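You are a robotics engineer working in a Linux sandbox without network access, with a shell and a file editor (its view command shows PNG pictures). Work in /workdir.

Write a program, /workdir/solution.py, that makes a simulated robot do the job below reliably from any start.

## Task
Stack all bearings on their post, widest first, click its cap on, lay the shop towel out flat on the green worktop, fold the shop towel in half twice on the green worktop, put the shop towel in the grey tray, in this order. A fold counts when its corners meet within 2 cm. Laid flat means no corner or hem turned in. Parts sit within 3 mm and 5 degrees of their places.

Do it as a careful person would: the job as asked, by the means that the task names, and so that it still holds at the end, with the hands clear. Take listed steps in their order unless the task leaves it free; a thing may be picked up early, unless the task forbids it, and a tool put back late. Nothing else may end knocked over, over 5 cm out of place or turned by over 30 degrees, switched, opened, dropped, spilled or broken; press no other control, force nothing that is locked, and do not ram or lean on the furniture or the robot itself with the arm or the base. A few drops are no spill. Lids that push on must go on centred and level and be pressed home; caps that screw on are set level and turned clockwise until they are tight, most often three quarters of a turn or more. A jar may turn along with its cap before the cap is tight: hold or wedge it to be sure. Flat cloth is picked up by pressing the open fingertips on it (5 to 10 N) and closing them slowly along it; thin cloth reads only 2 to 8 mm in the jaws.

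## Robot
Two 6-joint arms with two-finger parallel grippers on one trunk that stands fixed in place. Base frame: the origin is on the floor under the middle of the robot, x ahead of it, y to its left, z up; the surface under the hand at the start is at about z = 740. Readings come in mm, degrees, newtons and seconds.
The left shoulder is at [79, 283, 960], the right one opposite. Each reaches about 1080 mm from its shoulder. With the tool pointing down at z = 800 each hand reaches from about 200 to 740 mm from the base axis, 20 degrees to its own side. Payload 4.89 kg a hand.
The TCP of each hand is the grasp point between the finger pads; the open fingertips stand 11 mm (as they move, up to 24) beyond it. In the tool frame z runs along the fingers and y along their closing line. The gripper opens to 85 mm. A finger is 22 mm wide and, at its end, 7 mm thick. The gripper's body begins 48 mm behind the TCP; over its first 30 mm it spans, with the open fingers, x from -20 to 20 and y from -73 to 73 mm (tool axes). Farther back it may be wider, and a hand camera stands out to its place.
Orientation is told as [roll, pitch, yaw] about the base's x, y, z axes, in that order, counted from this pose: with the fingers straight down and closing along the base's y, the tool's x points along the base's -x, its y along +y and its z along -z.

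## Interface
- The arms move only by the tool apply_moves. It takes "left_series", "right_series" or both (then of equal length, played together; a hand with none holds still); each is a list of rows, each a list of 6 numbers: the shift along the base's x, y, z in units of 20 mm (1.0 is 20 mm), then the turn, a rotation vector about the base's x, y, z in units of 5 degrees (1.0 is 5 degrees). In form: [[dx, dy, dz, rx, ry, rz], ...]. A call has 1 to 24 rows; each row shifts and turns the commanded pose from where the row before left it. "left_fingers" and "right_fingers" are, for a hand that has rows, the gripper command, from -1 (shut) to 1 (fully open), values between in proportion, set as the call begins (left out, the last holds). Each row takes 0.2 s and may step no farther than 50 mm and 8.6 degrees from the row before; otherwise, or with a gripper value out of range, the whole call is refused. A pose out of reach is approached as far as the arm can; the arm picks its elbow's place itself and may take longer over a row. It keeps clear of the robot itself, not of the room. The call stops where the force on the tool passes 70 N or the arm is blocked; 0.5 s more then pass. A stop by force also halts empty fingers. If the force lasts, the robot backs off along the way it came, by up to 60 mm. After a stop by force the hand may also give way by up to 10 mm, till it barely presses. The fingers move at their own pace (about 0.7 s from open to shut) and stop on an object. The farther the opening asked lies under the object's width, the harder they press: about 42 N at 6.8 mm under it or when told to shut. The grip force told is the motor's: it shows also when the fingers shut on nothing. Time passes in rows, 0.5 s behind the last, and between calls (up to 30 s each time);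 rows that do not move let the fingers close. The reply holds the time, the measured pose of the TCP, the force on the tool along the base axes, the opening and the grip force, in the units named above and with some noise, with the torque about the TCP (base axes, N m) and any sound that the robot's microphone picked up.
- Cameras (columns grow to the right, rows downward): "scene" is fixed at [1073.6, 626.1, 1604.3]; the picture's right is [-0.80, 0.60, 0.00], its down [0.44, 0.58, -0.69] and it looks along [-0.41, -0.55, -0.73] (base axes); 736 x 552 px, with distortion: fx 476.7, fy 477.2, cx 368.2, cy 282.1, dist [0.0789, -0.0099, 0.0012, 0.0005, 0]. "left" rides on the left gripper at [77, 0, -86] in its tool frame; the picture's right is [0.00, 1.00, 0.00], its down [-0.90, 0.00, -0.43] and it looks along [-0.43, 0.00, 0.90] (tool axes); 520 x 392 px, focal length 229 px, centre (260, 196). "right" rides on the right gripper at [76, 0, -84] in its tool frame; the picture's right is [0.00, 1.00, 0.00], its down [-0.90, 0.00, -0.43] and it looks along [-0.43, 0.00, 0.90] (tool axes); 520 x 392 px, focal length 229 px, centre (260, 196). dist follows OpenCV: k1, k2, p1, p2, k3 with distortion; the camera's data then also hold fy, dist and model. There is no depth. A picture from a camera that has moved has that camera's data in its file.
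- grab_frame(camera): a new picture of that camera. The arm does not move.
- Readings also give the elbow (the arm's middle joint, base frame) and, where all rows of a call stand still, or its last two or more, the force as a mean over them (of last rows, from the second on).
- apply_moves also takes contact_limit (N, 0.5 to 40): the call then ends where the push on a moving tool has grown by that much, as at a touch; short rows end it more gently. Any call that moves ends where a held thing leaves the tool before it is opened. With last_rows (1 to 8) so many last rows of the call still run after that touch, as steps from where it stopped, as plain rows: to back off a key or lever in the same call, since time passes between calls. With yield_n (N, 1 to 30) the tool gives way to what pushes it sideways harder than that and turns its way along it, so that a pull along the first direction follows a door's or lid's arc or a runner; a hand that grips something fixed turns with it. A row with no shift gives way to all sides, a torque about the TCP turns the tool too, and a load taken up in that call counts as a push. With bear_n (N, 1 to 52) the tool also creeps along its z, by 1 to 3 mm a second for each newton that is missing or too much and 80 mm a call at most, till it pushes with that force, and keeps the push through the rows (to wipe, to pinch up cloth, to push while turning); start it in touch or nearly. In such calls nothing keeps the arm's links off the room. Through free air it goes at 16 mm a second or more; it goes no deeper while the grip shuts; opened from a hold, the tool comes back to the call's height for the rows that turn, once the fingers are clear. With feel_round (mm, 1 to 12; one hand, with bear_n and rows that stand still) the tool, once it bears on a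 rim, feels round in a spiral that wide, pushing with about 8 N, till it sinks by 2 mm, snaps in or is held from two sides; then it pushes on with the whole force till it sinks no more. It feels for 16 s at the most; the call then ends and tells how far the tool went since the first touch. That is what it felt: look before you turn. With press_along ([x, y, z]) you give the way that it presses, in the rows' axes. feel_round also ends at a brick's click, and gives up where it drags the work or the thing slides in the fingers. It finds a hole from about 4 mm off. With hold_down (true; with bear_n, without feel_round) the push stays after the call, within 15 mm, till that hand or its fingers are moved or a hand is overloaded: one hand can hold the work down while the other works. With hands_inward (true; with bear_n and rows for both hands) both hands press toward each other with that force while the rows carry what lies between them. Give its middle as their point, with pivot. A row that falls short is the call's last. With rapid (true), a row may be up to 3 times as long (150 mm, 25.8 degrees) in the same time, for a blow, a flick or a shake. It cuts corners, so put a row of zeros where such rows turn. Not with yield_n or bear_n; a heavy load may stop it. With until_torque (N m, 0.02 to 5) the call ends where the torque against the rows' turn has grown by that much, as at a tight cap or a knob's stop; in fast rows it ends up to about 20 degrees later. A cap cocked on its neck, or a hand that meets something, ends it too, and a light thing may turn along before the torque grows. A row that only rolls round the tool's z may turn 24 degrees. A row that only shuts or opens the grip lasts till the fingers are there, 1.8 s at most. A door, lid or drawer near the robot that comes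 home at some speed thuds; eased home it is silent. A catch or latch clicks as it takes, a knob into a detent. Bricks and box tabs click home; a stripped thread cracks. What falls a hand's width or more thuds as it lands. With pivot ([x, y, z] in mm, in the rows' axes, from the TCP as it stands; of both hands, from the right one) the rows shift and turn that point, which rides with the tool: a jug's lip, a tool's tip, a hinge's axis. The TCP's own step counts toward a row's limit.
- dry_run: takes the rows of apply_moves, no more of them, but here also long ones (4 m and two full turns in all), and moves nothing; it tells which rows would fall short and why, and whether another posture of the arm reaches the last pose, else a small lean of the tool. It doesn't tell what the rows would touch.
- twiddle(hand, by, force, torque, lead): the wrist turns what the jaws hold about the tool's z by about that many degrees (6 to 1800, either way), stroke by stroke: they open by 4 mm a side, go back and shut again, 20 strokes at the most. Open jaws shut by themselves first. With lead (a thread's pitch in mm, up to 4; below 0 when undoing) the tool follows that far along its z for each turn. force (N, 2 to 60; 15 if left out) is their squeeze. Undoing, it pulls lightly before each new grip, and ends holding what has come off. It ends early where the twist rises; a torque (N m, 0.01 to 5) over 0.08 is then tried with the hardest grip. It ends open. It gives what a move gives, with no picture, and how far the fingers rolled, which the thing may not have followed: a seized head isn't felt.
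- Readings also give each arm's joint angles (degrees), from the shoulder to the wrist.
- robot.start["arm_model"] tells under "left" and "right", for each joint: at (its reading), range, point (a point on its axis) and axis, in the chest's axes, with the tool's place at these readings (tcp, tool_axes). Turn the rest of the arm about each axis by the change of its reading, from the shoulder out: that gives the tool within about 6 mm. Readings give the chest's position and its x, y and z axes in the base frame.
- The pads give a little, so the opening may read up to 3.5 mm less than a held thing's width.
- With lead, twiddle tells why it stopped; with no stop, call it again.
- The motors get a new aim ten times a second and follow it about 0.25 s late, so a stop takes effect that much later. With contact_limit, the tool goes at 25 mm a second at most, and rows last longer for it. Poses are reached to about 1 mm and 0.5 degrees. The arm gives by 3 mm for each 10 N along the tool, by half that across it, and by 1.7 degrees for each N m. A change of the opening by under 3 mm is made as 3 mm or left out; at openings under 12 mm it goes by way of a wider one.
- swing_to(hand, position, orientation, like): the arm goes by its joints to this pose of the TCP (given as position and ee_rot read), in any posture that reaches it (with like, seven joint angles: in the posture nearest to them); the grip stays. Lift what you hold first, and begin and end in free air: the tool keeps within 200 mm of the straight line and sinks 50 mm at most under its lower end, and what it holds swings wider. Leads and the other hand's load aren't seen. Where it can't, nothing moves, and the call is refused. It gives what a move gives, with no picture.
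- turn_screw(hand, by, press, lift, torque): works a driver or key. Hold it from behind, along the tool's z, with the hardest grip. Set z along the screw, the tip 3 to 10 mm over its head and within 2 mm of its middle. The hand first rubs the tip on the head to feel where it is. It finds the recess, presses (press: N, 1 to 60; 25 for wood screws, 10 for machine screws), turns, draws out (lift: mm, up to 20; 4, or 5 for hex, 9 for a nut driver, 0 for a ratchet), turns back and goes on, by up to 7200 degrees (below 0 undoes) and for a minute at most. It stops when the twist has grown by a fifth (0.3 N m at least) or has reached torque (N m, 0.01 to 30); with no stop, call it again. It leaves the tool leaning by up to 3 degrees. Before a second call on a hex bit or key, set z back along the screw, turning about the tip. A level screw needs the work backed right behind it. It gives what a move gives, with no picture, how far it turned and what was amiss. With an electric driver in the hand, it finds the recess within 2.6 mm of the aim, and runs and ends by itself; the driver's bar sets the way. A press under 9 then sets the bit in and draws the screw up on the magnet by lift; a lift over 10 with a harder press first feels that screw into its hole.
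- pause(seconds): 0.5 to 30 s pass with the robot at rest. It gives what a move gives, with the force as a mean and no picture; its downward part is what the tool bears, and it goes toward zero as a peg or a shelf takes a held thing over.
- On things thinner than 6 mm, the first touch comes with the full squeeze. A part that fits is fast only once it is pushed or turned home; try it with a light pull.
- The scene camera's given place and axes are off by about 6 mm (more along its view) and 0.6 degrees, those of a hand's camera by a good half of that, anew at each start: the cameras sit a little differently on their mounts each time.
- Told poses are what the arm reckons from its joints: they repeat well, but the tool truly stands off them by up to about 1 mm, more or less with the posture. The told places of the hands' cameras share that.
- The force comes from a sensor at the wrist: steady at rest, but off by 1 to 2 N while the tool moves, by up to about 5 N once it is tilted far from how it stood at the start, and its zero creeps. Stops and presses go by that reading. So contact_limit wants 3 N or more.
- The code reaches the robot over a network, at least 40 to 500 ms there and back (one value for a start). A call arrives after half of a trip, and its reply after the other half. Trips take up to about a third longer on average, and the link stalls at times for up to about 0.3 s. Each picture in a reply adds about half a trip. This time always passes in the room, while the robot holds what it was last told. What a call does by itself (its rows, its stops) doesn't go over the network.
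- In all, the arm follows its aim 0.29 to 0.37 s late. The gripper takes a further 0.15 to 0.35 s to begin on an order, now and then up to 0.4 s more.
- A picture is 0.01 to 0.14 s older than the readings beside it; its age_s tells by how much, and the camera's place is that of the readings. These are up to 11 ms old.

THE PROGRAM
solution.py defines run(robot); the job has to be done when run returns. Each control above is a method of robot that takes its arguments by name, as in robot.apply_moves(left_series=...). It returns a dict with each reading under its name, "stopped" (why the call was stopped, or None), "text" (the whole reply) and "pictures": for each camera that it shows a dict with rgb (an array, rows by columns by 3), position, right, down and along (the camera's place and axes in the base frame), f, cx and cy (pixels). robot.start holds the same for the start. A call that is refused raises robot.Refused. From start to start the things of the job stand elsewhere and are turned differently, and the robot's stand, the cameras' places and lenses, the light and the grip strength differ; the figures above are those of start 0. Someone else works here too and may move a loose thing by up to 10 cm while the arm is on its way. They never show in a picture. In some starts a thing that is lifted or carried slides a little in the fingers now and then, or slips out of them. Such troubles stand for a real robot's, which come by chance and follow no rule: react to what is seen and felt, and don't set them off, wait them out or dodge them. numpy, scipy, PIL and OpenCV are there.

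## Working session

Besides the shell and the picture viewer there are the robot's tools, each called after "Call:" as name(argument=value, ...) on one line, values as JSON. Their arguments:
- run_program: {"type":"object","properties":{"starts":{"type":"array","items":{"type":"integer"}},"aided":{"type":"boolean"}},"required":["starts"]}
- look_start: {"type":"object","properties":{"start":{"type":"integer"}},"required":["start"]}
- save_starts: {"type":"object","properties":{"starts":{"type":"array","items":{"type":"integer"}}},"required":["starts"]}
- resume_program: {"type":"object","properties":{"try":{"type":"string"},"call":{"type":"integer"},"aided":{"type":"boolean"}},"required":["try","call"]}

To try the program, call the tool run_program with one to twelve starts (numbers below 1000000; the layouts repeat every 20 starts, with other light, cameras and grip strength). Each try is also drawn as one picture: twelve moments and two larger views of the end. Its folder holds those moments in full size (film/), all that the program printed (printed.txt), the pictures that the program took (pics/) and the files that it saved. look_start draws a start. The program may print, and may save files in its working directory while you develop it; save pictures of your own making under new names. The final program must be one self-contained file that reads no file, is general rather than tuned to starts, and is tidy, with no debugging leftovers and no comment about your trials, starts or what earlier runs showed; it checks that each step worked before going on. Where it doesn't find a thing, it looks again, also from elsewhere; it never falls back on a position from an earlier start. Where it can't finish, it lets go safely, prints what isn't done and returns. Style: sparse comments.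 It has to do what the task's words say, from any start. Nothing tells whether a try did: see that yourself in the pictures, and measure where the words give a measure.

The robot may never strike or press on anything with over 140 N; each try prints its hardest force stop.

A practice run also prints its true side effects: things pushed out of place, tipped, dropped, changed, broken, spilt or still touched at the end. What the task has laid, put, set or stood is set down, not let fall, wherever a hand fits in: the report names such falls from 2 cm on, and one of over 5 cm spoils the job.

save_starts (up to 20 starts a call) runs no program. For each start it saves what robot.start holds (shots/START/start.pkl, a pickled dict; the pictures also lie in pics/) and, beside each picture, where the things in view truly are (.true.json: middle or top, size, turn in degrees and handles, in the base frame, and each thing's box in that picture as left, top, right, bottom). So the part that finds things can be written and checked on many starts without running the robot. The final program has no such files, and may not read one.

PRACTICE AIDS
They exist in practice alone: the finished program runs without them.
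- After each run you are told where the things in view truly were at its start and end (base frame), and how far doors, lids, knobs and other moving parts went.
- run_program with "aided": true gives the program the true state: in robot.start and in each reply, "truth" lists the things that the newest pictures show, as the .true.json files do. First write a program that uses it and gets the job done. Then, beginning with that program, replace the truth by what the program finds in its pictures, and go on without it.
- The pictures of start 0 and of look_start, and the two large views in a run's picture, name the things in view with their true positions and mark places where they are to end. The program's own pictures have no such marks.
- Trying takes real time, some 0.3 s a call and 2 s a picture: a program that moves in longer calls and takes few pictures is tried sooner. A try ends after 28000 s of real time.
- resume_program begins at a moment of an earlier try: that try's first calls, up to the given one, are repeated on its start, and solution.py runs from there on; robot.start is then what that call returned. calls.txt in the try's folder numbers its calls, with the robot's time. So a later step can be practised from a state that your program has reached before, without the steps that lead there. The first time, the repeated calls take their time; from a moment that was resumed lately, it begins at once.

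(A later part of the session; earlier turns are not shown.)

```bash
cd /workdir; python dev/t_bias.py; cat dev/t_bias2.py; python dev/t_bias2.py; python dev/t_bias3.py
```

```text
106  90 ( -1,  0,  1) ( -5, -1,  8) (  1, -8,  7) || ( -2, -6,  2) ( -8, -9,  9) (-11,-12,  9)
108 -90 (  6, -1,  0) ( -2,  9,  9) (  4,  4,  8) || (  4, -7,  2) ( -2, -2, 11) ( -9, -6, 13)
109  90 ( 12, -9, -3) ( 15,-18,  5) ( 11,-15,  5) || ( 10, -6, -2) ( 14,-24,  7) (  1,-15,  2)
110 -90 (  0,  0,  2) ( -1,  1, 17) ( -4, -1, 11) || (  1, -1,  2) ( -5, -8, 21) (-11, -3, 13)
111 -90 (  4, -5,  1) (  6,  5, 15) (  6,  1, 14) || (  6, -7,  0) (  5, -6, 17) ( -0, -6, 15)
112  90 ( -2, -4,  2) (  9, -5,  8) ( -5, -2, 11) || ( -2, -2,  1) (  4, -9,  6) ( -9, -6,  9)
113  90 ( -4,  4,  1) (  4,  8,  4) ( -4,  9, 14) || ( -2, -1,  2) (  2, -1,  6) (-11,  1, 16)
117 -90 ( -3,  7,  0) ( -1, 10, 20) ( -8, 15, 15) || ( -2, -2,  2) ( -4,-10, 22) (-14, -4, 15)
118  90 ( -1, 35,  4) (  4, 36,  8) (-20, 27,  4) || ( -2, 30,  7) (  0, 22, 12) (-42, 22,  4)
119 -90 (  3,-15,  4) (-44, 28,  4) (-73, 33,  1) || (  5,-20,  1) (-40, 17,  1) (-77, 25,  1)
122 -90 ( -3,  5,  0) (  5,  3, 19) ( -1,  1,  9) || (  0,  0,  2) ( -0, -9, 20) ( -9, -4,  9)
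125 -90 (  2, -3,  2) ( -3,  3, 13) (-11,  9,  9) || (  3, -5,  3) ( -1, -4, 16) ( -9,  2, 11)
import re,sys,glob,numpy as np,json
np.set_printoptions(precision=0,suppress=True,linewidth=200)
def corners(l): return np.array(json.loads(re.search(r'\[\[.*\]\]',l).group(0)),float)
rows=[]
for run in sorted(glob.glob('runs/04[01]_*'))+sorted(glob.glob('runs/036_*')):
    L=[l for l in open(run+'/log.txt').read().split('\n') if not l.startswith('      mv')]
    for k in [i for i,l in enumerate(L) if l.startswith('GAPS fold2')]:
        h=[i for i in range(k) if L[i].startswith('HALF')][-1]; turn=int(L[h].split()[-1])
        last=lambda tag,a,b: corners([l for l in L[a:b] if l.startswith('   TRUE '+tag)][-1])
        try:
            Cf=last('lifted',0,h); top1=set(np.argsort(-Cf[:,2])[:2]); F1=last('survey',0,h)
            C0=corners([l for l in L[h:k] if l.startswith('   TRUE seen')][0]); movers=np.argsort(-C0[:,0])[:2]; stay=np.argsort(-C0[:,0])[2:]
            o=[[i for i in stay if i not in top1][0],[i for i in stay if i in top1][0],[i for i in movers if i in top1][0],[i for i in movers if i not in top1][0]]
            P,R,A,S=last('pinched',h,k),last('released',h,k),last('patted',h,k),last('survey',h,k)
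        except Exception as e: continue
        fl=[l for l in L[h:k] if l.startswith('fold 2')][-1]; ir=[l for l in L[h:k] if l.startswith('iron')][-1]
        op=[l for l in L[h:k] if l.startswith('   tips')][-1]; op=re.search(r'\] ([\d.]+) ([\d.]+) \[',op).groups()
        rows.append((turn,f"{run[5:]:14s}{turn:4d} ids {o} before z{C0[o,2]-740} pinched z{P[o[2:],2]-740} d{(P[o[2]]-P[o[3]])[:2]} op {op[turn>0]} rel z{R[o[2:],2]-740} pat {A[o[2:],2]-740} end z{S[o,2]-740} {fl[7:]}"))
for r in sorted(rows): print(r[1].replace('np.int64',''))
036_start76    -90 ids [(1), (0), (3), (2)] before z[1. 8. 2. 1.] pinched z[12. 16.] d[-2.  3.] op 3.7 rel z[17. 10.] pat [13. 11.] end z[ 1.  7. 13. 11.] [(-44, 20), (45, 20)]
036_start81    -90 ids [(1), (0), (3), (2)] before z[10.  9.  2.  1.] pinched z[13. 10.] d[-1.  2.] op 3.1 rel z[20. 15.] pat [11. 12.] end z[ 1.  1. 12. 13.] [(-43, 20), (47, 20)]
036_start83    -90 ids [(3), (2), (1), (0)] before z[11. 13.  6.  1.] pinched z[20.  1.] d[-21. -19.] op 2.0 rel z[17.  7.] pat [11.  6.] end z[2. 3. 9. 7.] [(-45, 20), (45, 20)]
036_start85    -90 ids [(1), (0), (3), (2)] before z[1. 2. 7. 1.] pinched z[22. 10.] d[-1.  1.] op 2.3 rel z[17.  9.] pat [11.  9.] end z[ 1.  3. 11.  9.] [(-45, 20), (45, 20)]
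036_start86    -90 ids [(1), (0), (3), (2)] before z[1. 4. 1. 1.] pinched z[12.  2.] d[-23.  -9.] op 2.4 rel z[16. 32.] pat [14. 29.] end z[ 1.  3. 14. 28.] [(-45, 20), (45, 20)]
040_start102   -90 ids [(1), (0), (3), (2)] before z[1. 3. 7. 3.] pinched z[21. 23.] d[-13.  13.] op 2.7 rel z[13. 16.] pat [ 2. 10.] end z[ 1.  3. 10.  9.] [(-44, 20), (46, 20)]
040_start87    -90 ids [(1), (0), (3), (2)] before z[1. 3. 9. 1.] pinched z[27. 23.] d[-2.  3.] op 3.0 rel z[13.  6.] pat [1. 3.] end z[1. 1. 2. 9.] [(-44, 20), (46, 20)]
040_start95    -90 ids [(1), (0), (3), (2)] before z[1. 3. 2. 1.] pinched z[13. 16.] d[-3.  3.] op 4.0 rel z[24. 12.] pat [1. 2.] end z[ 1.  3. 17. 16.] [(-45, 20), (44, 20)]
041_start108   -90 ids [(1), (0), (3), (2)] before z[1. 2. 8. 2.] pinched z[25. 16.] d[-9. 10.] op 2.9 rel z[15. 11.] pat [0. 1.] end z[ 1.  1. 10.  9.] [(-44, 20), (45, 20)]
041_start110   -90 ids [(1), (0), (3), (2)] before z[1. 3. 3. 1.] pinched z[13. 16.] d[-3.  3.] op 3.5 rel z[22.  9.] pat [8. 3.] end z[ 1.  3. 18. 12.] [(-44, 20), (46, 20)]
041_start111   -90 ids [(3), (2), (1), (0)] before z[7. 8. 1. 1.] pinched z[12. 19.] d[-4.  4.] op 3.6 rel z[24. 13.] pat [1. 2.] end z[ 1.  2. 16. 15.] [(-45, 20), (45, 20)]
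041_start117   -90 ids [(1), (0), (3), (2)] before z[1. 1. 4. 1.] pinched z[12.  2.] d[ -1. -15.] op 2.9 rel z[23. 19.] pat [3. 2.] end z[ 1.  1. 21. 16.] [(-45, 20), (46, 20)]
041_start119   -90 ids [(3), (2), (1), (0)] before z[ 9. 10.  4.  1.] pinched z[23. 16.] d[-3.  4.] op 2.7 rel z[33. 32.] pat [6. 4.] end z[3. 7. 7. 4.] [(-46, 10), (45, 20)]
041_start122   -90 ids [(1), (0), (3), (2)] before z[1. 2. 2. 1.] pinched z[14. 10.] d[0. 1.] op 3.5 rel z[20.  6.] pat [7. 2.] end z[ 1.  1. 20. 10.] [(-45, 20), (46, 20)]
041_start125   -90 ids [(1), (0), (3), (2)] before z[1. 2. 2. 1.] pinched z[11. 10.] d[-8. 10.] op 2.8 rel z[22.  7.] pat [2. 2.] end z[ 1.  3. 14. 10.] [(-46, 20), (44, 20)]
036_start77     90 ids [(1), (2), (3), (0)] before z[7. 7. 2. 1.] pinched z[17. 15.] d[3. 2.] op 2.7 rel z[11.  5.] pat [9. 8.] end z[1. 2. 9. 8.] [(-46, 20), (45, 20)]
036_start78     90 ids [(1), (2), (3), (0)] before z[ 1. 12.  9.  5.] pinched z[23. 19.] d[1. 1.] op 2.9 rel z[12.  7.] pat [0. 1.] end z[1. 2. 7. 4.] [(-46, 20), (45, 20)]
036_start80     90 ids [(2), (3), (0), (1)] before z[1. 2. 3. 1.] pinched z[34. 10.] d[-5. -9.] op 3.3 rel z[ 8. 15.] pat [1. 3.] end z[ 1.  2.  5. 14.] [(-44, 20), (47, 20)]
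040_start103    90 ids [(3), (0), (1), (2)] before z[7. 1. 1. 2.] pinched z[13. 25.] d[-6. -6.] op 4.1 rel z[19.  9.] pat [2. 9.] end z[ 3.  1. 20.  6.] [(-38, 20), (48, 20)]
040_start105    90 ids [(1), (0), (3), (2)] before z[ 1.  5. 10.  1.] pinched z[24. 13.] d[-1. -3.] op 4.3 rel z[20. 18.] pat [1. 3.] end z[ 1.  6.  6. 13.] [(-45, 20), (44, 20)]
040_start91     90 ids [(1), (2), (3), (0)] before z[1. 3. 2. 1.] pinched z[12. 16.] d[4. 3.] op 3.6 rel z[21. 14.] pat [2. 3.] end z[ 1.  3. 16. 14.] [(-46, 20), (45, 20)]
040_start93     90 ids [(1), (0), (3), (2)] before z[ 9. 10. 11.  1.] pinched z[25. 11.] d[ 0. -3.] op 4.3 rel z[23. 18.] pat [3. 3.] end z[ 7.  7.  8. 12.] [(-45, 20), (46, 20)]
040_start97     90 ids [(3), (0), (1), (2)] before z[7. 7. 4. 2.] pinched z[16. 23.] d[7. 6.] op 2.7 rel z[23. 13.] pat [4. 7.] end z[ 1.  1. 17.  8.] [(-47, 20), (44, 20)]
040_start99     90 ids [(1), (2), (3), (0)] before z[1. 6. 6. 3.] pinched z[27. 20.] d[1. 0.] op 3.7 rel z[18.  7.] pat [1. 2.] end z[1. 3. 6. 8.] [(-47, 20), (44, 20)]
041_start106    90 ids [(1), (0), (3), (2)] before z[1. 2. 9. 4.] pinched z[38. 26.] d[-7. -8.] op 2.7 rel z[10.  9.] pat [2. 3.] end z[1. 2. 9. 8.] [(-45, 20), (45, 20)]
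041_start109    90 ids [(3), (0), (1), (2)] before z[6. 4. 4. 6.] pinched z[23. 26.] d[-4. -3.] op 2.8 rel z[14. 11.] pat [1. 2.] end z[4. 1. 9. 9.] [(-45, 20), (44, 20)]
041_start112    90 ids [(3), (0), (1), (2)] before z[10. 11. 11.  2.] pinched z[28. 18.] d[2. 1.] op 3.2 rel z[20. 11.] pat [3. 3.] end z[ 1.  3.  9. 12.] [(-47, 20), (45, 20)]
041_start113    90 ids [(1), (0), (3), (2)] before z[ 1.  2. 13.  1.] pinched z[29. 15.] d[-2. -4.] op 3.5 rel z[19. 17.] pat [1. 3.] end z[ 1.  2.  5. 15.] [(-45, 20), (46, 20)]
041_start118    90 ids [(1), (0), (3), (2)] before z[ 1.  9. 10.  4.] pinched z[24. 16.] d[ -7. -10.] op 3.2 rel z[18.  9.] pat [3. 4.] end z[1. 5. 9. 5.] [(-42, 20), (47, 20)]
036_start76    turn -90 R id 0 before   1 pinched  10 op 2.4 rel  13 end   7 blunt 6.5
036_start78    turn  90 L id 2 before   1 pinched  10 op 2.5 rel  14 end  11 blunt 2.4
036_start83    turn -90 R id 2 before   1 pinched  10 op 2.3 rel  19 end  13 blunt 6.4
036_start86    turn -90 R id 0 before   1 pinched  10 op 2.0 rel  11 end   3 blunt 6.7
040_start102   turn -90 R id 0 before   1 pinched  10 op 2.3 rel   5 end   3 blunt 9.9
040_start105   turn  90 L id 0 before   1 pinched  10 op 2.4 rel  23 end   6 blunt 4.6
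040_start93    turn  90 L id 0 before   1 pinched  10 op 2.7 rel  22 end   9 blunt 4.6
040_start99    turn  90 L id 2 before   1 pinched  10 op 2.1 rel  15 end   6 blunt 13.9
041_start118   turn  90 L id 0 before   1 pinched  11 op 2.9 rel   9 end   8 blunt 4.4
041_start110   turn -90 R id 0 before   2 pinched  11 op 1.7 rel   3 end   3 blunt 5.6
041_start113   turn  90 L id 0 before   2 pinched  13 op 1.6 rel  11 end   2 blunt 4.9
036_start80    turn  90 R id 0 before   4 pinched  17 op 2.1 rel  10 end   3 blunt 5.1
041_start122   turn -90 R id 0 before   4 pinched  16 op 1.6 rel   4 end   2 blunt 4.0
041_start108   turn -90 R id 0 before   5 pinched  25 op 1.6 rel   2 end   2 blunt 5.8
041_start119   turn -90 R id 2 before   5 pinched  26 op 1.6 rel  13 end   9 blunt 11.7
036_start77    turn  90 L id 2 before   6 pinched  22 op 2.0 rel  23 end   6 blunt 6.6
040_start103   turn  90 L id 0 before   6 pinched  24 op 2.0 rel   1 end   1 blunt 6.1
040_start87    turn -90 R id 0 before   6 pinched  22 op 1.5 rel   3 end   3 blunt 8.5
040_start97    turn  90 L id 0 before   6 pinched  23 op 1.7 rel   9 end   8 blunt 5.2
041_start111   turn -90 R id 2 before   6 pinched  26 op 1.6 rel  10 end   8 blunt 6.5
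040_start91    turn  90 L id 2 before   7 pinched  22 op 2.0 rel   3 end   3 blunt 5.4
041_start109   turn  90 L id 0 before   7 pinched  25 op 2.1 rel   7 end   4 blunt 9.6
041_start112   turn  90 L id 0 before   7 pinched  17 op 2.0 rel  17 end  11 blunt 0.8
041_start117   turn -90 R id 0 before   7 pinched  25 op 2.0 rel   2 end   2 blunt 5.2
036_start81    turn -90 R id 0 before   8 pinched  21 op 1.9 rel  14 end  10 blunt 5.6
036_start85    turn -90 R id 0 before   8 pinched  26 op 1.9 rel   2 end   2 blunt 3.7
041_start106   turn  90 L id 0 before   8 pinched  25 op 1.9 rel   3 end   3 blunt 6.1
041_start125   turn -90 R id 0 before   8 pinched  26 op 1.6 rel   3 end   2 blunt 8.4
040_start95    turn -90 R id 0 before   9 pinched  25 op 1.5 rel   2 end   3 blunt 4.5
041_start106   turn  90 R id 3 before   1 pinched  11 op 2.7 rel  17 end   9 blunt 10.0
041_start113   turn  90 R id 3 before   1 pinched  14 op 2.7 rel  15 end  12 blunt 5.8
036_start83    turn -90 L id 1 before   4 pinched  17 op 2.3 rel  11 end   3 blunt 6.4
040_start93    turn  90 R id 3 before   4 pinched  15 op 2.3 rel  15 end  11 blunt 3.1
040_start105   turn  90 R id 3 before   6 pinched  17 op 2.4 rel  15 end  10 blunt 4.4
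041_start118   turn  90 R id 3 before   6 pinched  23 op 1.7 rel  10 end  11 blunt 7.5
040_start87    turn -90 L id 3 before   7 pinched  41 op 1.5 rel   7 end   8 blunt 4.2
041_start112   turn  90 R id 1 before   8 pinched  19 op 2.0 rel  14 end  10 blunt 2.1
036_start78    turn  90 R id 3 before  10 pinched  20 op 2.9 rel  17 end   9 blunt 3.9
040_start102   turn -90 L id 3 before  10 pinched  22 op 2.7 rel  14 end   6 blunt 10.7
040_start91    turn  90 R id 3 before  10 pinched  25 op 2.4 rel   5 end   2 blunt 6.3
041_start108   turn -90 L id 3 before  10 pinched  21 op 2.9 rel  16 end   8 blunt 8.5
036_start80    turn  90 L id 3 before  11 pinched  18 op 2.1 rel   2 end   2 blunt 0.0
040_start99    turn  90 R id 3 before  12 pinched  30 op 1.6 rel   7 end   7 blunt 3.2
041_start117   turn -90 L id 3 before  13 pinched  30 op 2.0 rel   5 end   4 blunt 3.9
036_start85    turn -90 L id 3 before  14 pinched  31 op 1.5 rel   7 end   7 blunt 4.1
040_start97    turn  90 R id 1 before  14 pinched  31 op 2.1 rel   4 end   4 blunt 5.9
041_start109   turn  90 R id 1 before  14 pinched  28 op 1.8 rel   6 end   3 blunt 6.4
041_start110   turn -90 L id 3 before  14 pinched  29 op 1.7 rel   3 end   3 blunt 2.0
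041_start122   turn -90 L id 3 before  14 pinched  29 op 1.9 rel   2 end   1 blunt 3.6
040_start103   turn  90 R id 1 before  15 pinched  29 op 2.0 rel   1 end   1 blunt 9.7
041_start111   turn -90 L id 1 before  15 pinched  29 op 2.0 rel   3 end   1 blunt 6.7
036_start86    turn -90 L id 3 before  17 pinched  29 op 1.6 rel   4 end   1 blunt 7.9
041_start125   turn -90 L id 3 before  17 pinched  31 op 1.6 rel   2 end   1 blunt 6.8
036_start77    turn  90 R id 3 before  18 pinched  31 op 2.0 rel   2 end   2 blunt 6.9
041_start119   turn -90 L id 1 before  18 pinched  30 op 1.6 rel   6 end   4 blunt 7.5
036_start76    turn -90 L id 3 before  19 pinched  35 op 1.7 rel   2 end   2 blunt 4.2
036_start81    turn -90 L id 3 before  19 pinched  32 op 1.6 rel   1 end   1 blunt 4.5
040_start95    turn -90 L id 3 before  21 pinched  34 op 1.5 rel   3 end   1 blunt 5.9
```

```bash
cd /workdir; for d in runs/041_* runs/040_*; do echo -n "${d:5} "; grep -E "^(   misfit|GAPS fold|GAPS tray)" $d/log.txt | cut -c1-60 | awk '{printf "%s |", $0} END {print ""}' | sed 's/  */ /g'; done
```

```text
041_start106 GAPS fold1 [ 2. 18. 383. 383. 399. 399.] 0.51 | misfit [1. 2.] [202.9 407.2] 6.12 | misfit [1. 7.] [202.9 407.2] 9.98 |GAPS fold2 [ 1. 8. 9. 9. 10. 11.] 0.26 | misfit [1. 3.] [201.3 204.2] 4.93 |GAPS tray [ 4. 7. 9. 12. 15. 19.] 0.26 |
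041_start108 GAPS fold1 [ 6. 15. 380. 386. 390. 396.] 0.51 | misfit [2. 3.] [203.5 407. ] 8.51 | misfit [3. 0.] [203.5 407. ] 5.83 |GAPS fold2 [ 6. 8. 10. 10. 13. 16.] 0.27 | misfit [3. 1.] [205. 208.7] 9.83 |GAPS tray [ 8. 8. 11. 12. 17. 17.] 0.27 |
041_start109 GAPS fold1 [ 11. 15. 377. 387. 390. 400.] 0.51 | misfit [7. 1.] [203.1 405.3] 9.57 | misfit [2. 6.] [203.1 405.3] 6.42 |GAPS fold2 [ 5. 10. 12. 15. 19. 24.] 0.26 | misfit [6. 9.] [202.2 204.2] 14.75 |GAPS tray [12. 13. 15. 17. 20. 28.] 0.27 |
041_start110 GAPS fold1 [ 3. 6. 390. 390. 396. 396.] 0.51 | misfit [1. 3.] [201.7 405.9] 2.04 | misfit [4. 1.] [201.7 405.9] 5.64 |GAPS fold2 [ 2. 7. 10. 12. 15. 17.] 0.27 | misfit [7. 2.] [207. 206.] 7.89 |GAPS tray [ 2. 11. 16. 17. 21. 23.] 0.26 |
041_start111 GAPS fold1 [ 6. 10. 380. 385. 390. 395.] 0.51 | misfit [0. 7.] [201. 403.7] 6.75 | misfit [1. 1.] [201. 403.7] 6.49 |GAPS fold2 [ 4. 6. 14. 15. 17. 17.] 0.26 | misfit [8. 3.] [205. 209.3] 4.84 |GAPS tray [ 5. 9. 16. 16. 17. 19.] 0.26 |
041_start112 GAPS fold1 [ 4. 10. 386. 388. 389. 391.] 0.5 | misfit [5. 3.] [202. 405.6] 0.81 | misfit [1. 2.] [202. 405.6] 2.08 |GAPS fold2 [ 5. 10. 12. 13. 13. 15.] 0.25 | misfit [12. 3.] [204. 206.] 6.24 |GAPS tray [ 3. 10. 11. 12. 14. 14.] 0.26 |
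041_start113 GAPS fold1 [ 6. 12. 386. 390. 391. 395.] 0.5 | misfit [1. 2.] [201. 403.] 4.93 | misfit [2. 0.] [201. 403.] 5.8 |GAPS fold2 [ 6. 9. 10. 13. 14. 17.] 0.27 | misfit [10. 4.] [208.6 208.3] 7.27 |GAPS tray [ 3. 6. 6. 16. 17. 19.] 0.26 |
041_start117 GAPS fold1 [ 3. 5. 392. 393. 394. 395.] 0.5 | misfit [3. 1.] [203.5 411.6] 3.92 | misfit [1. 1.] [203.5 411.6] 5.23 |GAPS fold2 [ 8. 10. 18. 20. 22. 23.] 0.27 | misfit [9. 2.] [207. 211.] 10.89 |GAPS tray [ 3. 13. 18. 21. 22. 25.] 0.26 |
041_start118 GAPS fold1 [ 14. 38. 383. 387. 394. 397.] 0.51 | misfit [2. 1.] [214.5 397.5] 4.42 | misfit [1. 2.] [214.5 397.5] 7.53 |GAPS fold2 [ 6. 22. 27. 34. 35. 37.] 0.27 | misfit [11. 2.] [209.6 214.8] 7.49 |GAPS tray [ 9. 25. 31. 41. 43. 47.] 0.28 |
041_start119 GAPS fold1 [ 11. 13. 382. 388. 391. 398.] 0.52 | misfit [ 4. 12.] [202.2 404.7] 7.46 | misfit [11. 2.] [202.2 404.7] 11.67 |GAPS fold2 [16. 29. 53. 64. 80. 90.] 0.25 | misfit [1. 2.] [197.6 224.5] 26.87 |GAPS tray [21. 38. 43. 58. 81. 94.] 0.25 |
041_start122 GAPS fold1 [ 4. 8. 388. 390. 393. 395.] 0.51 | misfit [1. 1.] [200.6 405.1] 3.65 | misfit [1. 3.] [200.6 405.1] 3.99 |GAPS fold2 [ 6. 9. 10. 12. 20. 21.] 0.28 | misfit [14. 1.] [212. 207.] 11.54 |GAPS tray [ 2. 12. 13. 15. 20. 22.] 0.26 |
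041_start125 GAPS fold1 [ 3. 13. 385. 387. 397. 399.] 0.51 | misfit [1. 6.] [201.4 404.5] 6.83 | misfit [5. 0.] [201.4 404.5] 8.36 |GAPS fold2 [ 4. 11. 13. 14. 17. 19.] 0.26 | misfit [8. 3.] [206. 206.4] 8.09 |GAPS tray [ 7. 11. 14. 14. 16. 17.] 0.26 |
040_start102 GAPS fold1 [ 9. 26. 379. 385. 394. 400.] 0.51 | misfit [5. 1.] [206.3 423.5] 9.9 | misfit [2. 6.] [206.3 423.5] 10.71 |GAPS fold2 [ 9. 13. 17. 19. 26. 26.] 0.27 | misfit [10. 15.] [208.2 209. ] 17.96 | misfit [13. 9.] [209.2 204.5] 17.8 |GAPS tray [10. 14. 16. 20. 21. 22.] 0.26 |
040_start103 GAPS fold1 [ 15. 22. 373. 382. 382. 390.] 0.47 | misfit [1. 3.] [198.2 408. ] 9.66 | misfit [17. 5.] [198.2 408. ] 6.15 |GAPS fold2 [20. 21. 25. 30. 31. 32.] 0.27 | misfit [19. 17.] [205.8 213.7] 8.05 | misfit [17. 19.] [215.2 204.7] 9.37 |GAPS tray [16. 25. 29. 30. 31. 32.] 0.27 |
040_start105 GAPS fold1 [ 8. 11. 385. 389. 390. 394.] 0.5 | misfit [2. 1.] [203.7 404.8] 4.35 | misfit [1. 3.] [203.7 404.8] 4.58 |GAPS fold2 [ 6. 7. 9. 9. 12. 15.] 0.26 | misfit [8. 3.] [203. 206.] 10.16 | misfit [3. 6.] [206.5 199.6] 7.42 |GAPS tray [ 5. 8. 10. 12. 14. 22.] 0.26 |
040_start87 GAPS fold1 [ 8. 15. 383. 386. 395. 398.] 0.51 | misfit [0. 6.] [202.7 420.9] 8.46 | misfit [2. 1.] [202.7 420.9] 4.19 |GAPS fold2 [10. 12. 14. 15. 16. 25.] 0.27 | misfit [19. 1.] [208.7 212.3] 13.81 | misfit [ 1. 18.] [212.6 206.9] 11.6 |GAPS tray [ 3. 9. 9. 18. 19. 27.] 0.26 |
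040_start88 
040_start89 
040_start91 GAPS fold1 [ 5. 5. 389. 391. 394. 396.] 0.51 | misfit [1. 0.] [202.8 418.4] 6.33 | misfit [0. 0.] [202.8 418.4] 5.36 |GAPS fold2 [ 5. 8. 11. 14. 17. 17.] 0.25 | misfit [14. 0.] [204.8 204. ] 10.22 | misfit [13. 2.] [205.1 201.5] 8.58 |GAPS tray [ 4. 8. 11. 16. 17. 17.] 0.26 |
040_start92 
040_start93 GAPS fold1 [ 6. 11. 388. 390. 392. 394.] 0.51 | misfit [1. 2.] [203.2 402.6] 3.15 | misfit [2. 2.] [203.2 402.6] 4.58 |GAPS fold2 [ 4. 4. 5. 11. 12. 14.] 0.27 | misfit [12. 0.] [204.4 202.8] 3.97 | misfit [12. 0.] [202.4 203.1] 2.65 |GAPS tray [ 2. 4. 5. 17. 18. 22.] 0.26 |
040_start95 GAPS fold1 [ 3. 7. 392. 393. 396. 397.] 0.51 | misfit [1. 0.] [202.8 404.1] 4.5 | misfit [2. 2.] [202.8 404.1] 5.88 |GAPS fold2 [ 3. 3. 18. 19. 20. 21.] 0.26 | misfit [11. 1.] [206.7 208.8] 15.42 | misfit [ 1. 10.] [211.5 201.6] 12.72 |GAPS tray [ 6. 6. 20. 23. 24. 27.] 0.26 |
040_start97 GAPS fold1 [ 2. 8. 387. 388. 391. 392.] 0.51 | misfit [2. 2.] [203.4 403.7] 5.93 | misfit [1. 5.] [203.4 403.7] 5.2 |GAPS fold2 [ 6. 13. 14. 16. 17. 17.] 0.26 | misfit [17. 1.] [207. 203.] 8.53 | misfit [13. 3.] [205.3 203.7] 6.64 |GAPS tray [ 4. 15. 15. 17. 20. 21.] 0.26 |
040_start99 GAPS fold1 [ 6. 12. 386. 389. 391. 394.] 0.51 | misfit [1. 4.] [203.2 407.2] 3.22 | misfit [8. 0.] [203.2 407.2] 13.91 |GAPS fold2 [11. 12. 12. 16. 19. 20.] 0.27 | misfit [21. 8.] [208. 211.] 7.91 | misfit [18. 9.] [206.6 208. ] 7.88 |GAPS tray [16. 16. 17. 18. 19. 24.] 0.26 |
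```

```bash
cd /workdir; cat src/p2_view.py | sed -n 1,204p
```

```text
# Edges of a finger pad in the tool frame: their ends, and the side that looks brighter.
PAD_EDGES = (((11.2, 43.95, -23), (11.2, 43.95, 8), (0, 1, 0)),
             ((11.2, 49.17, -23), (11.2, 49.17, -3), (0, -1, 0)),
             ((11.2, 45.2, -26.45), (11.2, 48.0, -26.45), (0, 0, 1)),
             ((-7, 42.5, 10.72), (7, 42.5, 10.72), (0, 0, 1)),
             ((-10.48, 42.5, -20), (-10.48, 42.5, 6), (-1, 0, 0)))
# Half of the gripper's outline in its camera's picture, from the middle column: shut and open.
GRIPPER = np.array([[(0, 350), (0, 350), (0, 208), (-32, 208), (-82, 270), (-262, 378), (-262, 400)],
                    [(0, 350), (-68, 350), (-66, 215), (-108, 215), (-160, 276), (-262, 294), (-262, 400)]])
WORKTOP_GREEN = (0.79, 1.0, 0.8)


def slope(image, pixels, normals):
    """How much an image rises over one pixel along the normals."""
    ends = [pixels + way * normals for way in (0.5, -0.5)]
    high, low = (ndimage.map_coordinates(image, [p[..., 1], p[..., 0]], order=3, mode="nearest", prefilter=False)
                 for p in ends)
    return high - low


class View:
    """A picture from a hand camera, with the geometry to go between pixels and the base frame."""

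    def __init__(self, picture, tool, opening):
        self.picture, self.tool, self.opening = picture, tool, opening
        self.rgb = np.asarray(picture["rgb"])
        self.cache = None
        self.free = np.pad(np.full(np.subtract(self.rgb.shape[:2], 2), 255, np.uint8), 1)
        half = (GRIPPER[0] + min(1.0, opening / 84) * (GRIPPER[1] - GRIPPER[0])).astype(int)
        cv2.fillPoly(self.free, [np.vstack([half, half[::-1] * (-1, 1)]) + (260, 0)], 0)
        self.focal = np.array([picture["f"], picture.get("fy", picture["f"])], float)
        self.centre = np.array([picture["cx"], picture["cy"]], float) - 0.5
        self.origin = np.array(picture["position"], float)
        self.frame = np.array([picture["right"], picture["down"], picture["along"]], float)

    def remounted(self, mount):
        """The same picture for a camera shifted (mm) and turned (degrees) in its own axes."""
        view = View(self.picture, self.tool, self.opening)
        view.origin = view.origin + mount[:3] @ view.frame
        view.frame = Rotation.from_rotvec(mount[3:], degrees=True).as_matrix().T @ view.frame
        return view

    def mount_error(self):
        """How the camera sits on its mount, from the edges of the fully open finger pads in the picture."""
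        points, along, brighter = [], [], []
        for mirror in (np.array([1, 1, 1]), np.array([1, -1, 1])):
            for a, b, normal in PAD_EDGES:
                for point in np.linspace(a, b, 7):
                    points.append(self.tool[:3] + axes(self.tool) @ (point * mirror))
                    along.append(axes(self.tool) @ (unit(np.subtract(b, a)) * mirror))
                    brighter.append(axes(self.tool) @ (normal * mirror))
        points = np.array(points)
        pixels = self.project(points)
        normals = np.array([unit(perp(t)) for t in self.project(points + along) - pixels])
        normals *= np.sign(((self.project(points + brighter) - pixels) * normals).sum(1))[:, None]
        grey = cv2.GaussianBlur(self.rgb.astype(np.float32).mean(-1), (0, 0), 0.7)
        shifts = np.array(list(itertools.product(range(-20, 21), repeat=2)))
        for finger in np.split(np.arange(len(points)), 2):
            fits = np.clip(slope(grey, pixels[finger] + shifts[:, None], normals[finger]), -8, 8).sum(1)
            pixels[finger] += shifts[fits.argmax()]
        mount = np.zeros(6)
        for reach in (2.5, 1.5, 1.5):
            steps = np.arange(-reach, reach + 0.01, 0.05)
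            profile = slope(grey, pixels[:, None] + steps[:, None] * normals[:, None], normals[:, None])
            peak = profile.argmax(1)
            clear = (peak > 0) & (peak < len(steps) - 1) & (profile.max(1) > 2.5)
            seen = pixels + steps[peak][:, None] * normals

            def misfit(m):
                off = ((self.remounted(m).project(points) - seen) * normals).sum(1)
                return np.r_[off[clear] / 0.4, m / (2.5, 2.5, 4.5, 0.22, 0.22, 0.22)]

            mount = least_squares(misfit, mount, loss="soft_l1").x
            pixels = self.remounted(mount).project(points)
        return mount * (clear.mean() > 0.75)

    def balance(self):
        """Gains of red, green and blue that give the worktop its usual colour."""
        green = greens(self.rgb) & (self.free > 0)
        if green.mean() < 0.03:
            return np.ones(3)
        gain = np.array(WORKTOP_GREEN) / np.median(self.rgb[green], 0)
        return gain / gain.mean()

    def project(self, points):
        local = (np.asarray(points, float) - self.origin) @ self.frame.T
        return self.centre + self.focal * local[..., :2] / np.maximum(local[..., 2:], 1e-3)

    def on_plane(self, pixels, z):
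        flat = (np.asarray(pixels, float) - self.centre) / self.focal
        rays = np.concatenate([flat, np.ones_like(flat[..., :1])], -1) @ self.frame
        return self.origin + rays * ((z - self.origin[2]) / np.minimum(rays[..., 2:], -1e-3))

    def hide(self, point, radius):
        """Leaves a held thing out of the picture."""
        size = radius * self.focal[0] / norm(point - self.origin)
        cv2.circle(self.free, [int(v) for v in self.project(point)], int(size), 0, -1)
        self.cache = None

    def tones(self):
        """Smoothed logarithms of the colours; not a number where the gripper is in the way."""
        if self.cache is None:
            self.cache = np.log(cv2.GaussianBlur(self.rgb.astype(np.float32), (0, 0), 0.6) + 30)
            self.cache[self.free == 0] = np.nan
        return self.cache

    def sample(self, points, image=None, mode=cv2.INTER_LINEAR):
        pixels = np.clip(self.project(points), -9, 2000).astype(np.float32)
        return cv2.remap(self.rgb if image is None else image, pixels[..., 0], pixels[..., 1], mode, None, cv2.BORDER_REPLICATE)


class Plan:
    """A top view of a level plane, put together from views; rows run along x, columns along y."""

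    def __init__(self, views, low, high, z, scale=1.0):
        self.views, self.low, self.z, self.scale = views, np.array(low, float), z, scale
        grid = np.meshgrid(*(np.arange(a, b, scale) for a, b in zip(low, high)), indexing="ij")
        points = np.stack([*grid, np.full(grid[0].shape, float(z))], -1).astype(np.float32)
        total = np.zeros(points.shape, np.float32)
        weight = np.zeros(points.shape[:2], np.float32)
        for view in views:
            fade = np.clip(cv2.distanceTransform(view.free, cv2.DIST_L2, 3) / 12, 0, 1)
            near = (300 / np.linalg.norm(points - view.origin, axis=-1)) ** 24
            share = (view.sample(points, fade) ** 3 * near).astype(np.float32)
            total += share[..., None] * view.sample(points, mode=cv2.INTER_CUBIC)
            weight += share
        self.seen = weight > 1e-20
        self.rgb = total / np.maximum(weight, 1e-20)[..., None]

    def place(self, cells):
        return self.low + np.asarray(cells, float) * self.scale

    def cell(self, xy):
        return (np.asarray(xy, float) - self.low) / self.scale

    def values(self, image, xy):
        cells = self.cell(xy)
        return ndimage.map_coordinates(image, [cells[..., 0], cells[..., 1]], order=1, output=float)

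    def outline(self, mask):
        contours = cv2.findContours(mask.astype(np.uint8), cv2.RETR_EXTERNAL, cv2.CHAIN_APPROX_NONE)[0]
        return self.place(max(contours, key=cv2.contourArea)[:, 0, ::-1])


def chroma(rgb, blur=1.0):
    """Red against green, green against blue (both as shares of the brightness), and the brightness."""
    f = cv2.GaussianBlur(np.asarray(rgb, np.float32), (0, 0), blur)
    light = f.sum(-1) + 15
    return (f[..., 0] - f[..., 1]) / light, (f[..., 1] - f[..., 2]) / light, light / 3


def greens(rgb):
    red, yellow, _ = chroma(rgb)
    return (yellow - red > 0.07) & (red < -0.015) & (yellow > 0.01)


def morph(mask, operation, size):
    disc = cv2.getStructuringElement(cv2.MORPH_ELLIPSE, (int(size) | 1, int(size) | 1))
    return cv2.morphologyEx(mask.astype(np.uint8), operation, disc) > 0


def largest(mask):
    labels, count = ndimage.label(mask)
    if count == 0:
        return mask
    return labels == 1 + np.argmax(np.bincount(labels.ravel())[1:])


def rectangle(points):
    """The smallest rectangle round the points: middle, unit axes (the first nearest to x), sides."""
    centre, sides, angle = cv2.minAreaRect(np.asarray(points, np.float32))
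    first = direction(wrap(angle, 90))
    if abs(first @ direction(angle)) < 0.7:
        sides = sides[::-1]
    return Item(centre=np.array(centre), axes=np.array([first, perp(first)]), sides=np.array(sides))


def edge_strength(view, points, normals, reach=0.0):
    """The colour step across runs of four points of each guessed outline; not a number where hidden."""
    half = max(reach, 0.8 * norm(points[0].mean(0) - view.origin) / view.focal[0])
    step = view.sample(points + half * normals, view.tones()) - view.sample(points - half * normals, view.tones())
    return np.sqrt(np.linalg.norm(step.reshape(len(points), -1, 4, 3).mean(2), axis=-1))


def support(strengths):
    """The mean strength along each guess, lower where little of it is seen."""
    strengths = np.hstack(strengths)
    return np.nansum(strengths, 1) / np.maximum(np.isfinite(strengths).sum(1), 24)


def climb(score, start, spread, rounds=12, count=150):
    """A random search that closes in on the best guess; gives it and its score."""
    chance = np.random.default_rng(0)
    middle, cloud = np.array(start, float), np.diag(np.square(spread)) + 1e-9
    best = middle
    for _ in range(rounds):
        guesses = np.vstack([best, middle, chance.multivariate_normal(middle, cloud, count, check_valid="ignore")])
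        values = score(guesses)
        good = guesses[np.argsort(-values)[:count // 12]]
        cloud = 0.25 * cloud + 0.75 * (good - middle).T @ (good - middle) / len(good)
        middle, best = good.mean(0), good[0]
    return best, float(values.max())
```

```bash
cd /workdir; cat dev/mont.py; for s in 102 87 95 88; do d=runs/040_start$s; echo $s; grep -nE "^(STOWED|survey|spread|   taut|   flat)" $d/log.txt | awk -F: '{print $2}' | sed -n '/STOWED/,$p' | cut -c1-150; done
```

```text
import sys,cv2,numpy as np,os
def mont(ims,cols,out,scale=1,labels=None):
    ims=[cv2.resize(i,None,fx=scale,fy=scale,interpolation=cv2.INTER_CUBIC if scale>1 else cv2.INTER_AREA) for i in ims]
    h=max(i.shape[0] for i in ims); w=max(i.shape[1] for i in ims)
    rows=(len(ims)+cols-1)//cols
    M=np.zeros((rows*h,cols*w,3),np.uint8)
    for k,i in enumerate(ims):
        if i.ndim==2: i=cv2.cvtColor(i,cv2.COLOR_GRAY2BGR)
        i=i.copy()
        if labels: cv2.putText(i,labels[k],(4,16),0,0.5,(0,255,255),1,cv2.LINE_AA)
        M[k//cols*h:k//cols*h+i.shape[0],k%cols*w:k%cols*w+i.shape[1]]=i
    cv2.imwrite(out,M)
if __name__=='__main__':
    cols=int(sys.argv[1]); sc=float(sys.argv[2]); fs=sys.argv[3:]
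    mont([cv2.imread(f) for f in fs],cols,'/workdir/pics/m.png',sc,[os.path.basename(f)[:-4] for f in fs])
102
STOWED True 393.1
survey 9 408.7 0.27 0.94 [207. 209. 214. 207.] [11.8  2.9  9.2  4.2] [ 524.1 -452.5] 1.32 -52.04
spread alone right [ 481. -499.] True
   taut 0.0 ['right']
survey 10 451.2 0.17 0.74 [143. 185. 146. 297.] [21.6  0.   6.8 68.8] [694.2 -73.7] 16.17 129.46
spread [(array([790., -73.]), None, 0.05), (array([ 617., -152.]), None, 0.17)] [66. 66.] False
   taut 195.4 ['left', 'right']
survey 11 494.1 0.22 0.7 [231. 199. 279. 149.] [ 0.  25.5 40.3 57.5] [766.3 -89. ] -9.46 121.7
spread [(array([717., -16.]), None, 0.01), (array([ 721., -176.]), 1, 0.56)] [ 99. -36.] True
   taut 328.9 ['left', 'right']
survey 12 540.2 0.3 0.71 [350. 129. 367. 196.] [ 3.2  inf  3.2 12.1] [753.7 -78. ] -6.36 96.18
spread [(array([782.,  75.]), None, 0.11), (array([ 660., -225.]), 0, 1.0)] [ 87. -87.] True
   taut 486.9 ['left', 'right']
survey 13 584.2 0.37 0.48 [501. 354. 805. 308.] [  inf   inf 253.2  89.5] [707.3 -67. ] -2.12 57.41
spread [(array([801.,  52.]), None, 0.02), (array([ 803., -300.]), 0, 0.6)] [-0. -0.] False
   taut 374.2 ['left', 'right']
survey 14 624.3 0.44 0.51 [520. 264. 645. 254.] [ inf  inf 95.2 39.6] [706.9 -27.1] -2.94 36.83
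spread [(array([588., -27.]), 1, 0.62), (array([ 808., -271.]), 0, 0.6)] [ 50. -42.] True
   taut 331.8 ['left', 'right']
survey 15 664.2 0.61 0.7 [369. 373. 405. 329.] [ inf  8.5  1.3 30.4] [ 637.2 -111.2] 6.18 44.58
spread [(array([451.,  38.]), 0, 1.0), (array([784.,  74.]), None, 0.21)] [-96. -96.] False
   taut 320.62 ['left', 'right']
survey 16 717.6 0.93 0.93 [388. 393. 391. 389.] [ 5.3  1.  18.   2.2] [645.5 -97.6] 0.0 12.59
survey 17 749.9 0.24 0.64 [153. 197. 382. 242.] [ 0.   6.6 37.2 77.7] [535.8 -51.1] -33.11 68.37
87
STOWED True 436.5
survey 10 451.4 0.28 0.92 [205. 224. 213. 203.] [ 8.9 17.6 13.7  6.4] [ 592.9 -471.5] 1.09 -52.39
spread alone right [ 556. -512.] True
   taut 0.0 ['right']
survey 11 494.0 0.16 0.75 [ 97. 238. 158. 270.] [ 6.3  0.  47.3 64.7] [726.1 -60.6] 6.77 162.58
spread [(array([782.,  -8.]), None, 0.15), (array([ 636., -130.]), None, 0.23)] [50. 50.] True
   taut 238.5 ['left', 'right']
survey 12 535.6 0.47 0.69 [249. 310. 267. 327.] [ inf  2.   4.  13.7] [677.2 -73.5] 6.71 82.61
spread [(array([524., -36.]), None, 0.17), (array([ 821., -198.]), None, 0.21)] [ -61. -173.] True
   taut 349.7 ['left', 'right']
survey 13 580.4 0.42 0.6 [340. 386. 386. 274.] [17.9  1.6 92.7  inf] [782.1 -90.8] 33.51 81.44
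spread [(array([811., 111.]), None, 0.14), (array([581., -27.]), 0, 1.0)] [ 59. -25.] True
   taut 266.7 ['left', 'right']
survey 14 619.4 0.6 0.88 [273. 308. 281. 360.] [ 4.5  4.3 11.4  2.1] [671.2 -31.8] -14.66 37.03
spread alone right [536. -79.] True
   taut 0.0 ['right']
survey 15 654.9 0.36 0.65 [216. 509. 210. 434.] [inf 65. 39. inf] [615.6 -56.7] -24.9 63.59
spread [(array([497.,  87.]), None, 0.08), (array([823., -66.]), None, 0.14)] [-65. -65.] False
   taut 374.8 ['left', 'right']
survey 16 697.5 0.46 0.68 [448. 248. 531. 254.] [ inf  inf 57.4 59.6] [727.2 -55. ] -0.47 35.56
spread [(array([626., -21.]), 0, 1.0), (array([ 800., -255.]), None, 0.08)] [ 59. -91.] True
   taut 296.1 ['left', 'right']
survey 17 739.9 0.67 0.8 [336. 338. 371. 349.] [ 6.5 16.5  0.   inf] [ 700.9 -129.6] 16.01 4.21
95
STOWED True 401.5
survey 10 418.0 0.28 0.95 [207. 209. 218. 206.] [2.9 5.1 3.8 7.6] [ 524.8 -554.3] 26.19 -49.22
spread alone right [ 503. -615.] True
   taut 0.0 ['right']
survey 11 457.5 0.13 0.71 [131. 178. 111. 282.] [14.9 28.7  6.  58.1] [ 763.8 -169.4] 5.37 144.49
spread alone right [ 682. -231.] False
   taut 0.0 ['right']
survey 12 494.4 0.41 0.62 [234. 495. 249. 434.] [ inf 21.1 66.6  inf] [ 598.3 -188.8] -27.07 27.0
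spread [(array([479., -26.]), None, 0.13), (array([ 811., -191.]), None, 0.22)] [-64. -64.] False
   taut 368.21 ['left', 'right']
survey 13 535.1 0.69 0.73 [383. 349. 410. 371.] [3.5 0.  inf 4.4] [ 728.4 -160.6] -23.09 -36.5
spread [(array([ 508., -250.]), 0, 0.97), (array([ 803., -399.]), None, 0.27)] [  24. -147.] True
   taut 323.5 ['left', 'right']
survey 14 587.6 0.79 0.91 [338. 371. 348. 330.] [15.5 17.8  8.7  0. ] [ 662.6 -176.4] -0.65 17.99
spread [(array([829., -25.]), 0, 0.53), (array([ 731., -331.]), None, -0.02)] [18. 18.] False
   taut 324.9 ['left', 'right']
survey 15 631.5 0.77 0.89 [320. 391. 332. 329.] [11.8 18.   4.   0. ] [ 694.3 -220.1] 16.12 -23.53
spread [(array([822., -13.]), 0, 1.0), (array([ 865., -306.]), None, 0.18)] [-8. -8.] False
   taut 307.1 ['left', 'right']
survey 16 669.3 0.83 0.94 [342. 396. 356. 348.] [ 7.2 17.5 10.6  0. ] [ 647.3 -193.5] 4.89 16.08
spread [(array([815., -19.]), 0, 0.83), (array([ 810., -344.]), 1, 0.54)] [1. 1.] False
   taut 345.4 ['left', 'right']
survey 17 709.0 0.97 0.97 [397. 394. 394. 383.] [ 5.8 19.7  5.4  9.7] [ 635.5 -183.6] 0.0 5.82
survey 18 765.3 0.97 0.98 [392. 389. 398. 393.] [ 6.1 15.7  6.2  4.9] [ 641.8 -187.9] 0.65 2.49
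88
STOWED None 299.2
survey 9 304.5 0.52 0.95 [399. 199. 397. 197.] [6.8 4.8 0.  0. ] [ 531.  -151.9] 0.0 21.71
spread [(array([441.,  28.]), 0, 0.66), (array([ 442., -336.]), 1, 0.83)] [ 86. -86.] True
   taut 372.5 ['left', 'right']
survey 10 347.6 0.43 0.86 [334. 201. 445. 179.] [ 2.5  0.  31.9 28. ] [ 742.4 -155.7] 1.25 44.57
spread [(array([660., -13.]), 1, 0.69), (array([ 682., -325.]), None, 0.15)] [ 62. -82.] True
   taut 358.9 ['left', 'right']
survey 11 390.3 0.52 0.89 [375. 193. 384. 218.] [0.  2.5 0.  0. ] [ 728.4 -165.6] -1.59 25.86
spread alone right [ 680. -283.] True
   taut 0.0 ['right']
survey 12 422.3 0.28 0.69 [142. 374. 158. 345.] [18.2 14.5 25.2  inf] [ 675.5 -164.3] -6.57 134.48
spread [(array([ 516., -141.]), None, 0.17), (array([ 833., -181.]), None, 0.18)] [ -83. -169.] True
   taut 307.01 ['left', 'right']
survey 13 465.7 0.67 0.83 [392. 303. 383. 324.] [25.8 14.6  inf  2.8] [ 720.3 -131.5] -20.5 -10.48
spread [(array([862.,  -0.]), None, 0.25), (array([ 788., -334.]), None, 0.1)] [13. 13.] False
   taut 325.2 ['left', 'right']
survey 14 500.2 0.81 0.9 [392. 360. 383. 290.] [0.  4.6 2.5 1. ] [ 665.4 -174.3] 4.97 22.78
spread [(array([485.,  -5.]), 0, 1.0), (array([811.,  15.]), None, 0.19)] [-93. -93.] False
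   taut 326.6 ['left', 'right']
survey 15 535.5 0.84 0.94 [328. 398. 362. 390.] [ 3.3 20.4 11.9  2.8] [ 632.3 -155.4] 0.52 51.46
spread [(array([815.,   4.]), 0, 0.65), (array([454., -30.]), None, 0.03)] [203.  85.] True
   taut 346.01 ['left', 'right']
survey 16 576.7 0.81 0.88 [400. 368. 391. 357.] [8.8 3.8 4.5 inf] [ 677.2 -203.4] 10.23 -15.0
spread [(array([808.,   4.]), 0, 0.6), (array([480., -49.]), 1, 1.0)] [156.  -3.] True
   taut 329.43 ['left', 'right']
survey 17 615.2 0.92 0.94 [369. 359. 374. 398.] [ 5.2 10.   0.  24. ] [ 639.5 -140.7] -0.52 17.92
survey 18 666.9 0.95 0.96 [396. 370. 375. 394.] [ 5.3 19.7  2.1  1. ] [ 637.3 -133.2] -1.19 7.0
   flat? False True 30.0
spread [(array([492.,  37.]), 1, 0.14), (array([ 454., -310.]), 0, 0.85)] [ 99. -95.] True
   taut 317.2 ['left', 'right']
survey 19 715.2 0.86 0.9 [401. 367. 362. 374.] [ 8.   3.8 24.3 28. ] [ 668.7 -145.1] -1.69 16.26
spread alone right [ 502. -320.] False
   taut 0.0 ['right']
survey 20 751.8 0.26 0.7 [104. 529.  74. 404.] [ 2.8 86.5 14.2  6.6] [ 608.1 -163.5] -9.46 39.01
```

```bash
cd /workdir; for d in runs/040_* runs/041_* runs/036_*; do grep -E "^(spread alone|survey |      mv|HALF)" $d/log.txt | awk -v d=${d:5} '/^HALF/{turn=$3} /^survey /{ if(p){print d, "turn", turn, "cover", cov, "centre", c, "|", s, "| ops", ops, "-> cover", $4, $6,$7,$8,$9; p=0}; cov=$4; n=split($0,a,"["); c=a[n]; sub(/\].*/,"",c)} /^spread alone/{ if($NF=="True"){p=1; s=$0; ops=""; k=0} } /      mv/{ if(p && k<11){ match($0,/ o[0-9.]+\//); ops=ops substr($0,RSTART,RLENGTH-1); k++} }'; done | sed 's/spread alone//; s/  */ /g'
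```

```text
040_start102 turn -90 cover 0.27 centre 524.1 -452.5 | right [ 481. -499.] True | ops o64.5 o64.5 o64.5 o64.9 o3.6 o3.1 o3.1 o85.3 o3.1 o3.1 o3.1 -> cover 0.17 [143. 185. 146. 297.]
040_start103 turn 90 cover 0.29 centre 538.7 -632. | right [ 472. -657.] True | ops o64.4 o64.4 o64.4 o64.7 o4.1 o4.1 o4.1 o85.3 o3.5 o3.5 o4.1 -> cover 0.17 [127. 189. 151. 273.]
040_start105 turn -90 cover 0.53 centre 535. -75.9 | right [ 486. -227.] True | ops o64.0 o64.0 o64.0 o64.8 o2.9 o2.4 o2.4 o2.4 o2.4 o2.4 o31.6 -> cover 0.39 [199. 378. 204. 439.]
040_start105 turn 90 cover 0.27 centre 435.3 -498.1 | right [ 366. -512.] True | ops o64.0 o64.0 o64.0 o65.2 o6.0 o3.6 o3.6 o85.2 o3.1 o3.1 o3.1 -> cover 0.15 [107. 184. 150. 240.]
040_start87 turn -90 cover 0.28 centre 592.9 -471.5 | right [ 556. -512.] True | ops o64.2 o64.2 o64.2 o65.0 o4.2 o3.4 o3.4 o85.1 o3.4 o3.4 o3.4 -> cover 0.16 [ 97. 238. 158.
040_start87 turn -90 cover 0.6 centre 671.2 -31.8 | right [536. -79.] True | ops o63.8 o63.8 o63.8 o65.0 o2.7 o2.7 o2.7 o2.3 o2.3 o2.3 o31.5 -> cover 0.36 [216. 509. 210. 434.]
040_start88 turn -90 cover 0.52 centre 728.4 -165.6 | right [ 680. -283.] True | ops o64.4 o64.4 o64.4 o65.1 o4.5 o4.5 o4.5 o3.8 o3.8 o4.5 o31.8 -> cover 0.28 [142. 374. 158. 345.]
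040_start91 turn 90 cover 0.27 centre 494.5 -443.5 | right [ 460. -497.] True | ops o64.3 o64.3 o64.3 o65.2 o8.4 o7.6 o7.6 o7.6 o85.2 o2.4 o2.4 -> cover 0.28 [222. 209. 146. 283.]
040_start95 turn -90 cover 0.28 centre 524.8 -554.3 | right [ 503. -615.] True | ops o64.5 o64.5 o64.5 o64.8 o4.5 o4.5 o4.5 o84.8 o4.5 o4.5 o4.5 -> cover 0.13 [131. 178. 111. 282.]
040_start97 turn 90 cover 0.27 centre 447.5 -538.3 | right [ 427. -603.] True | ops o64.5 o64.5 o64.5 o64.9 o4.0 o4.0 o4.0 o85.3 o4.0 o4.0 o4.0 -> cover 0.13 [226. 194. 63. 363.]
040_start99 turn -90 cover 0.52 centre 538.3 -127.2 | right [ 486. -277.] True | ops o63.9 o63.9 o63.9 o65.1 o3.7 o3.2 o3.2 o3.2 o3.2 o3.2 o32.4 -> cover 0.33 [183. 367. 165. 372.]
```

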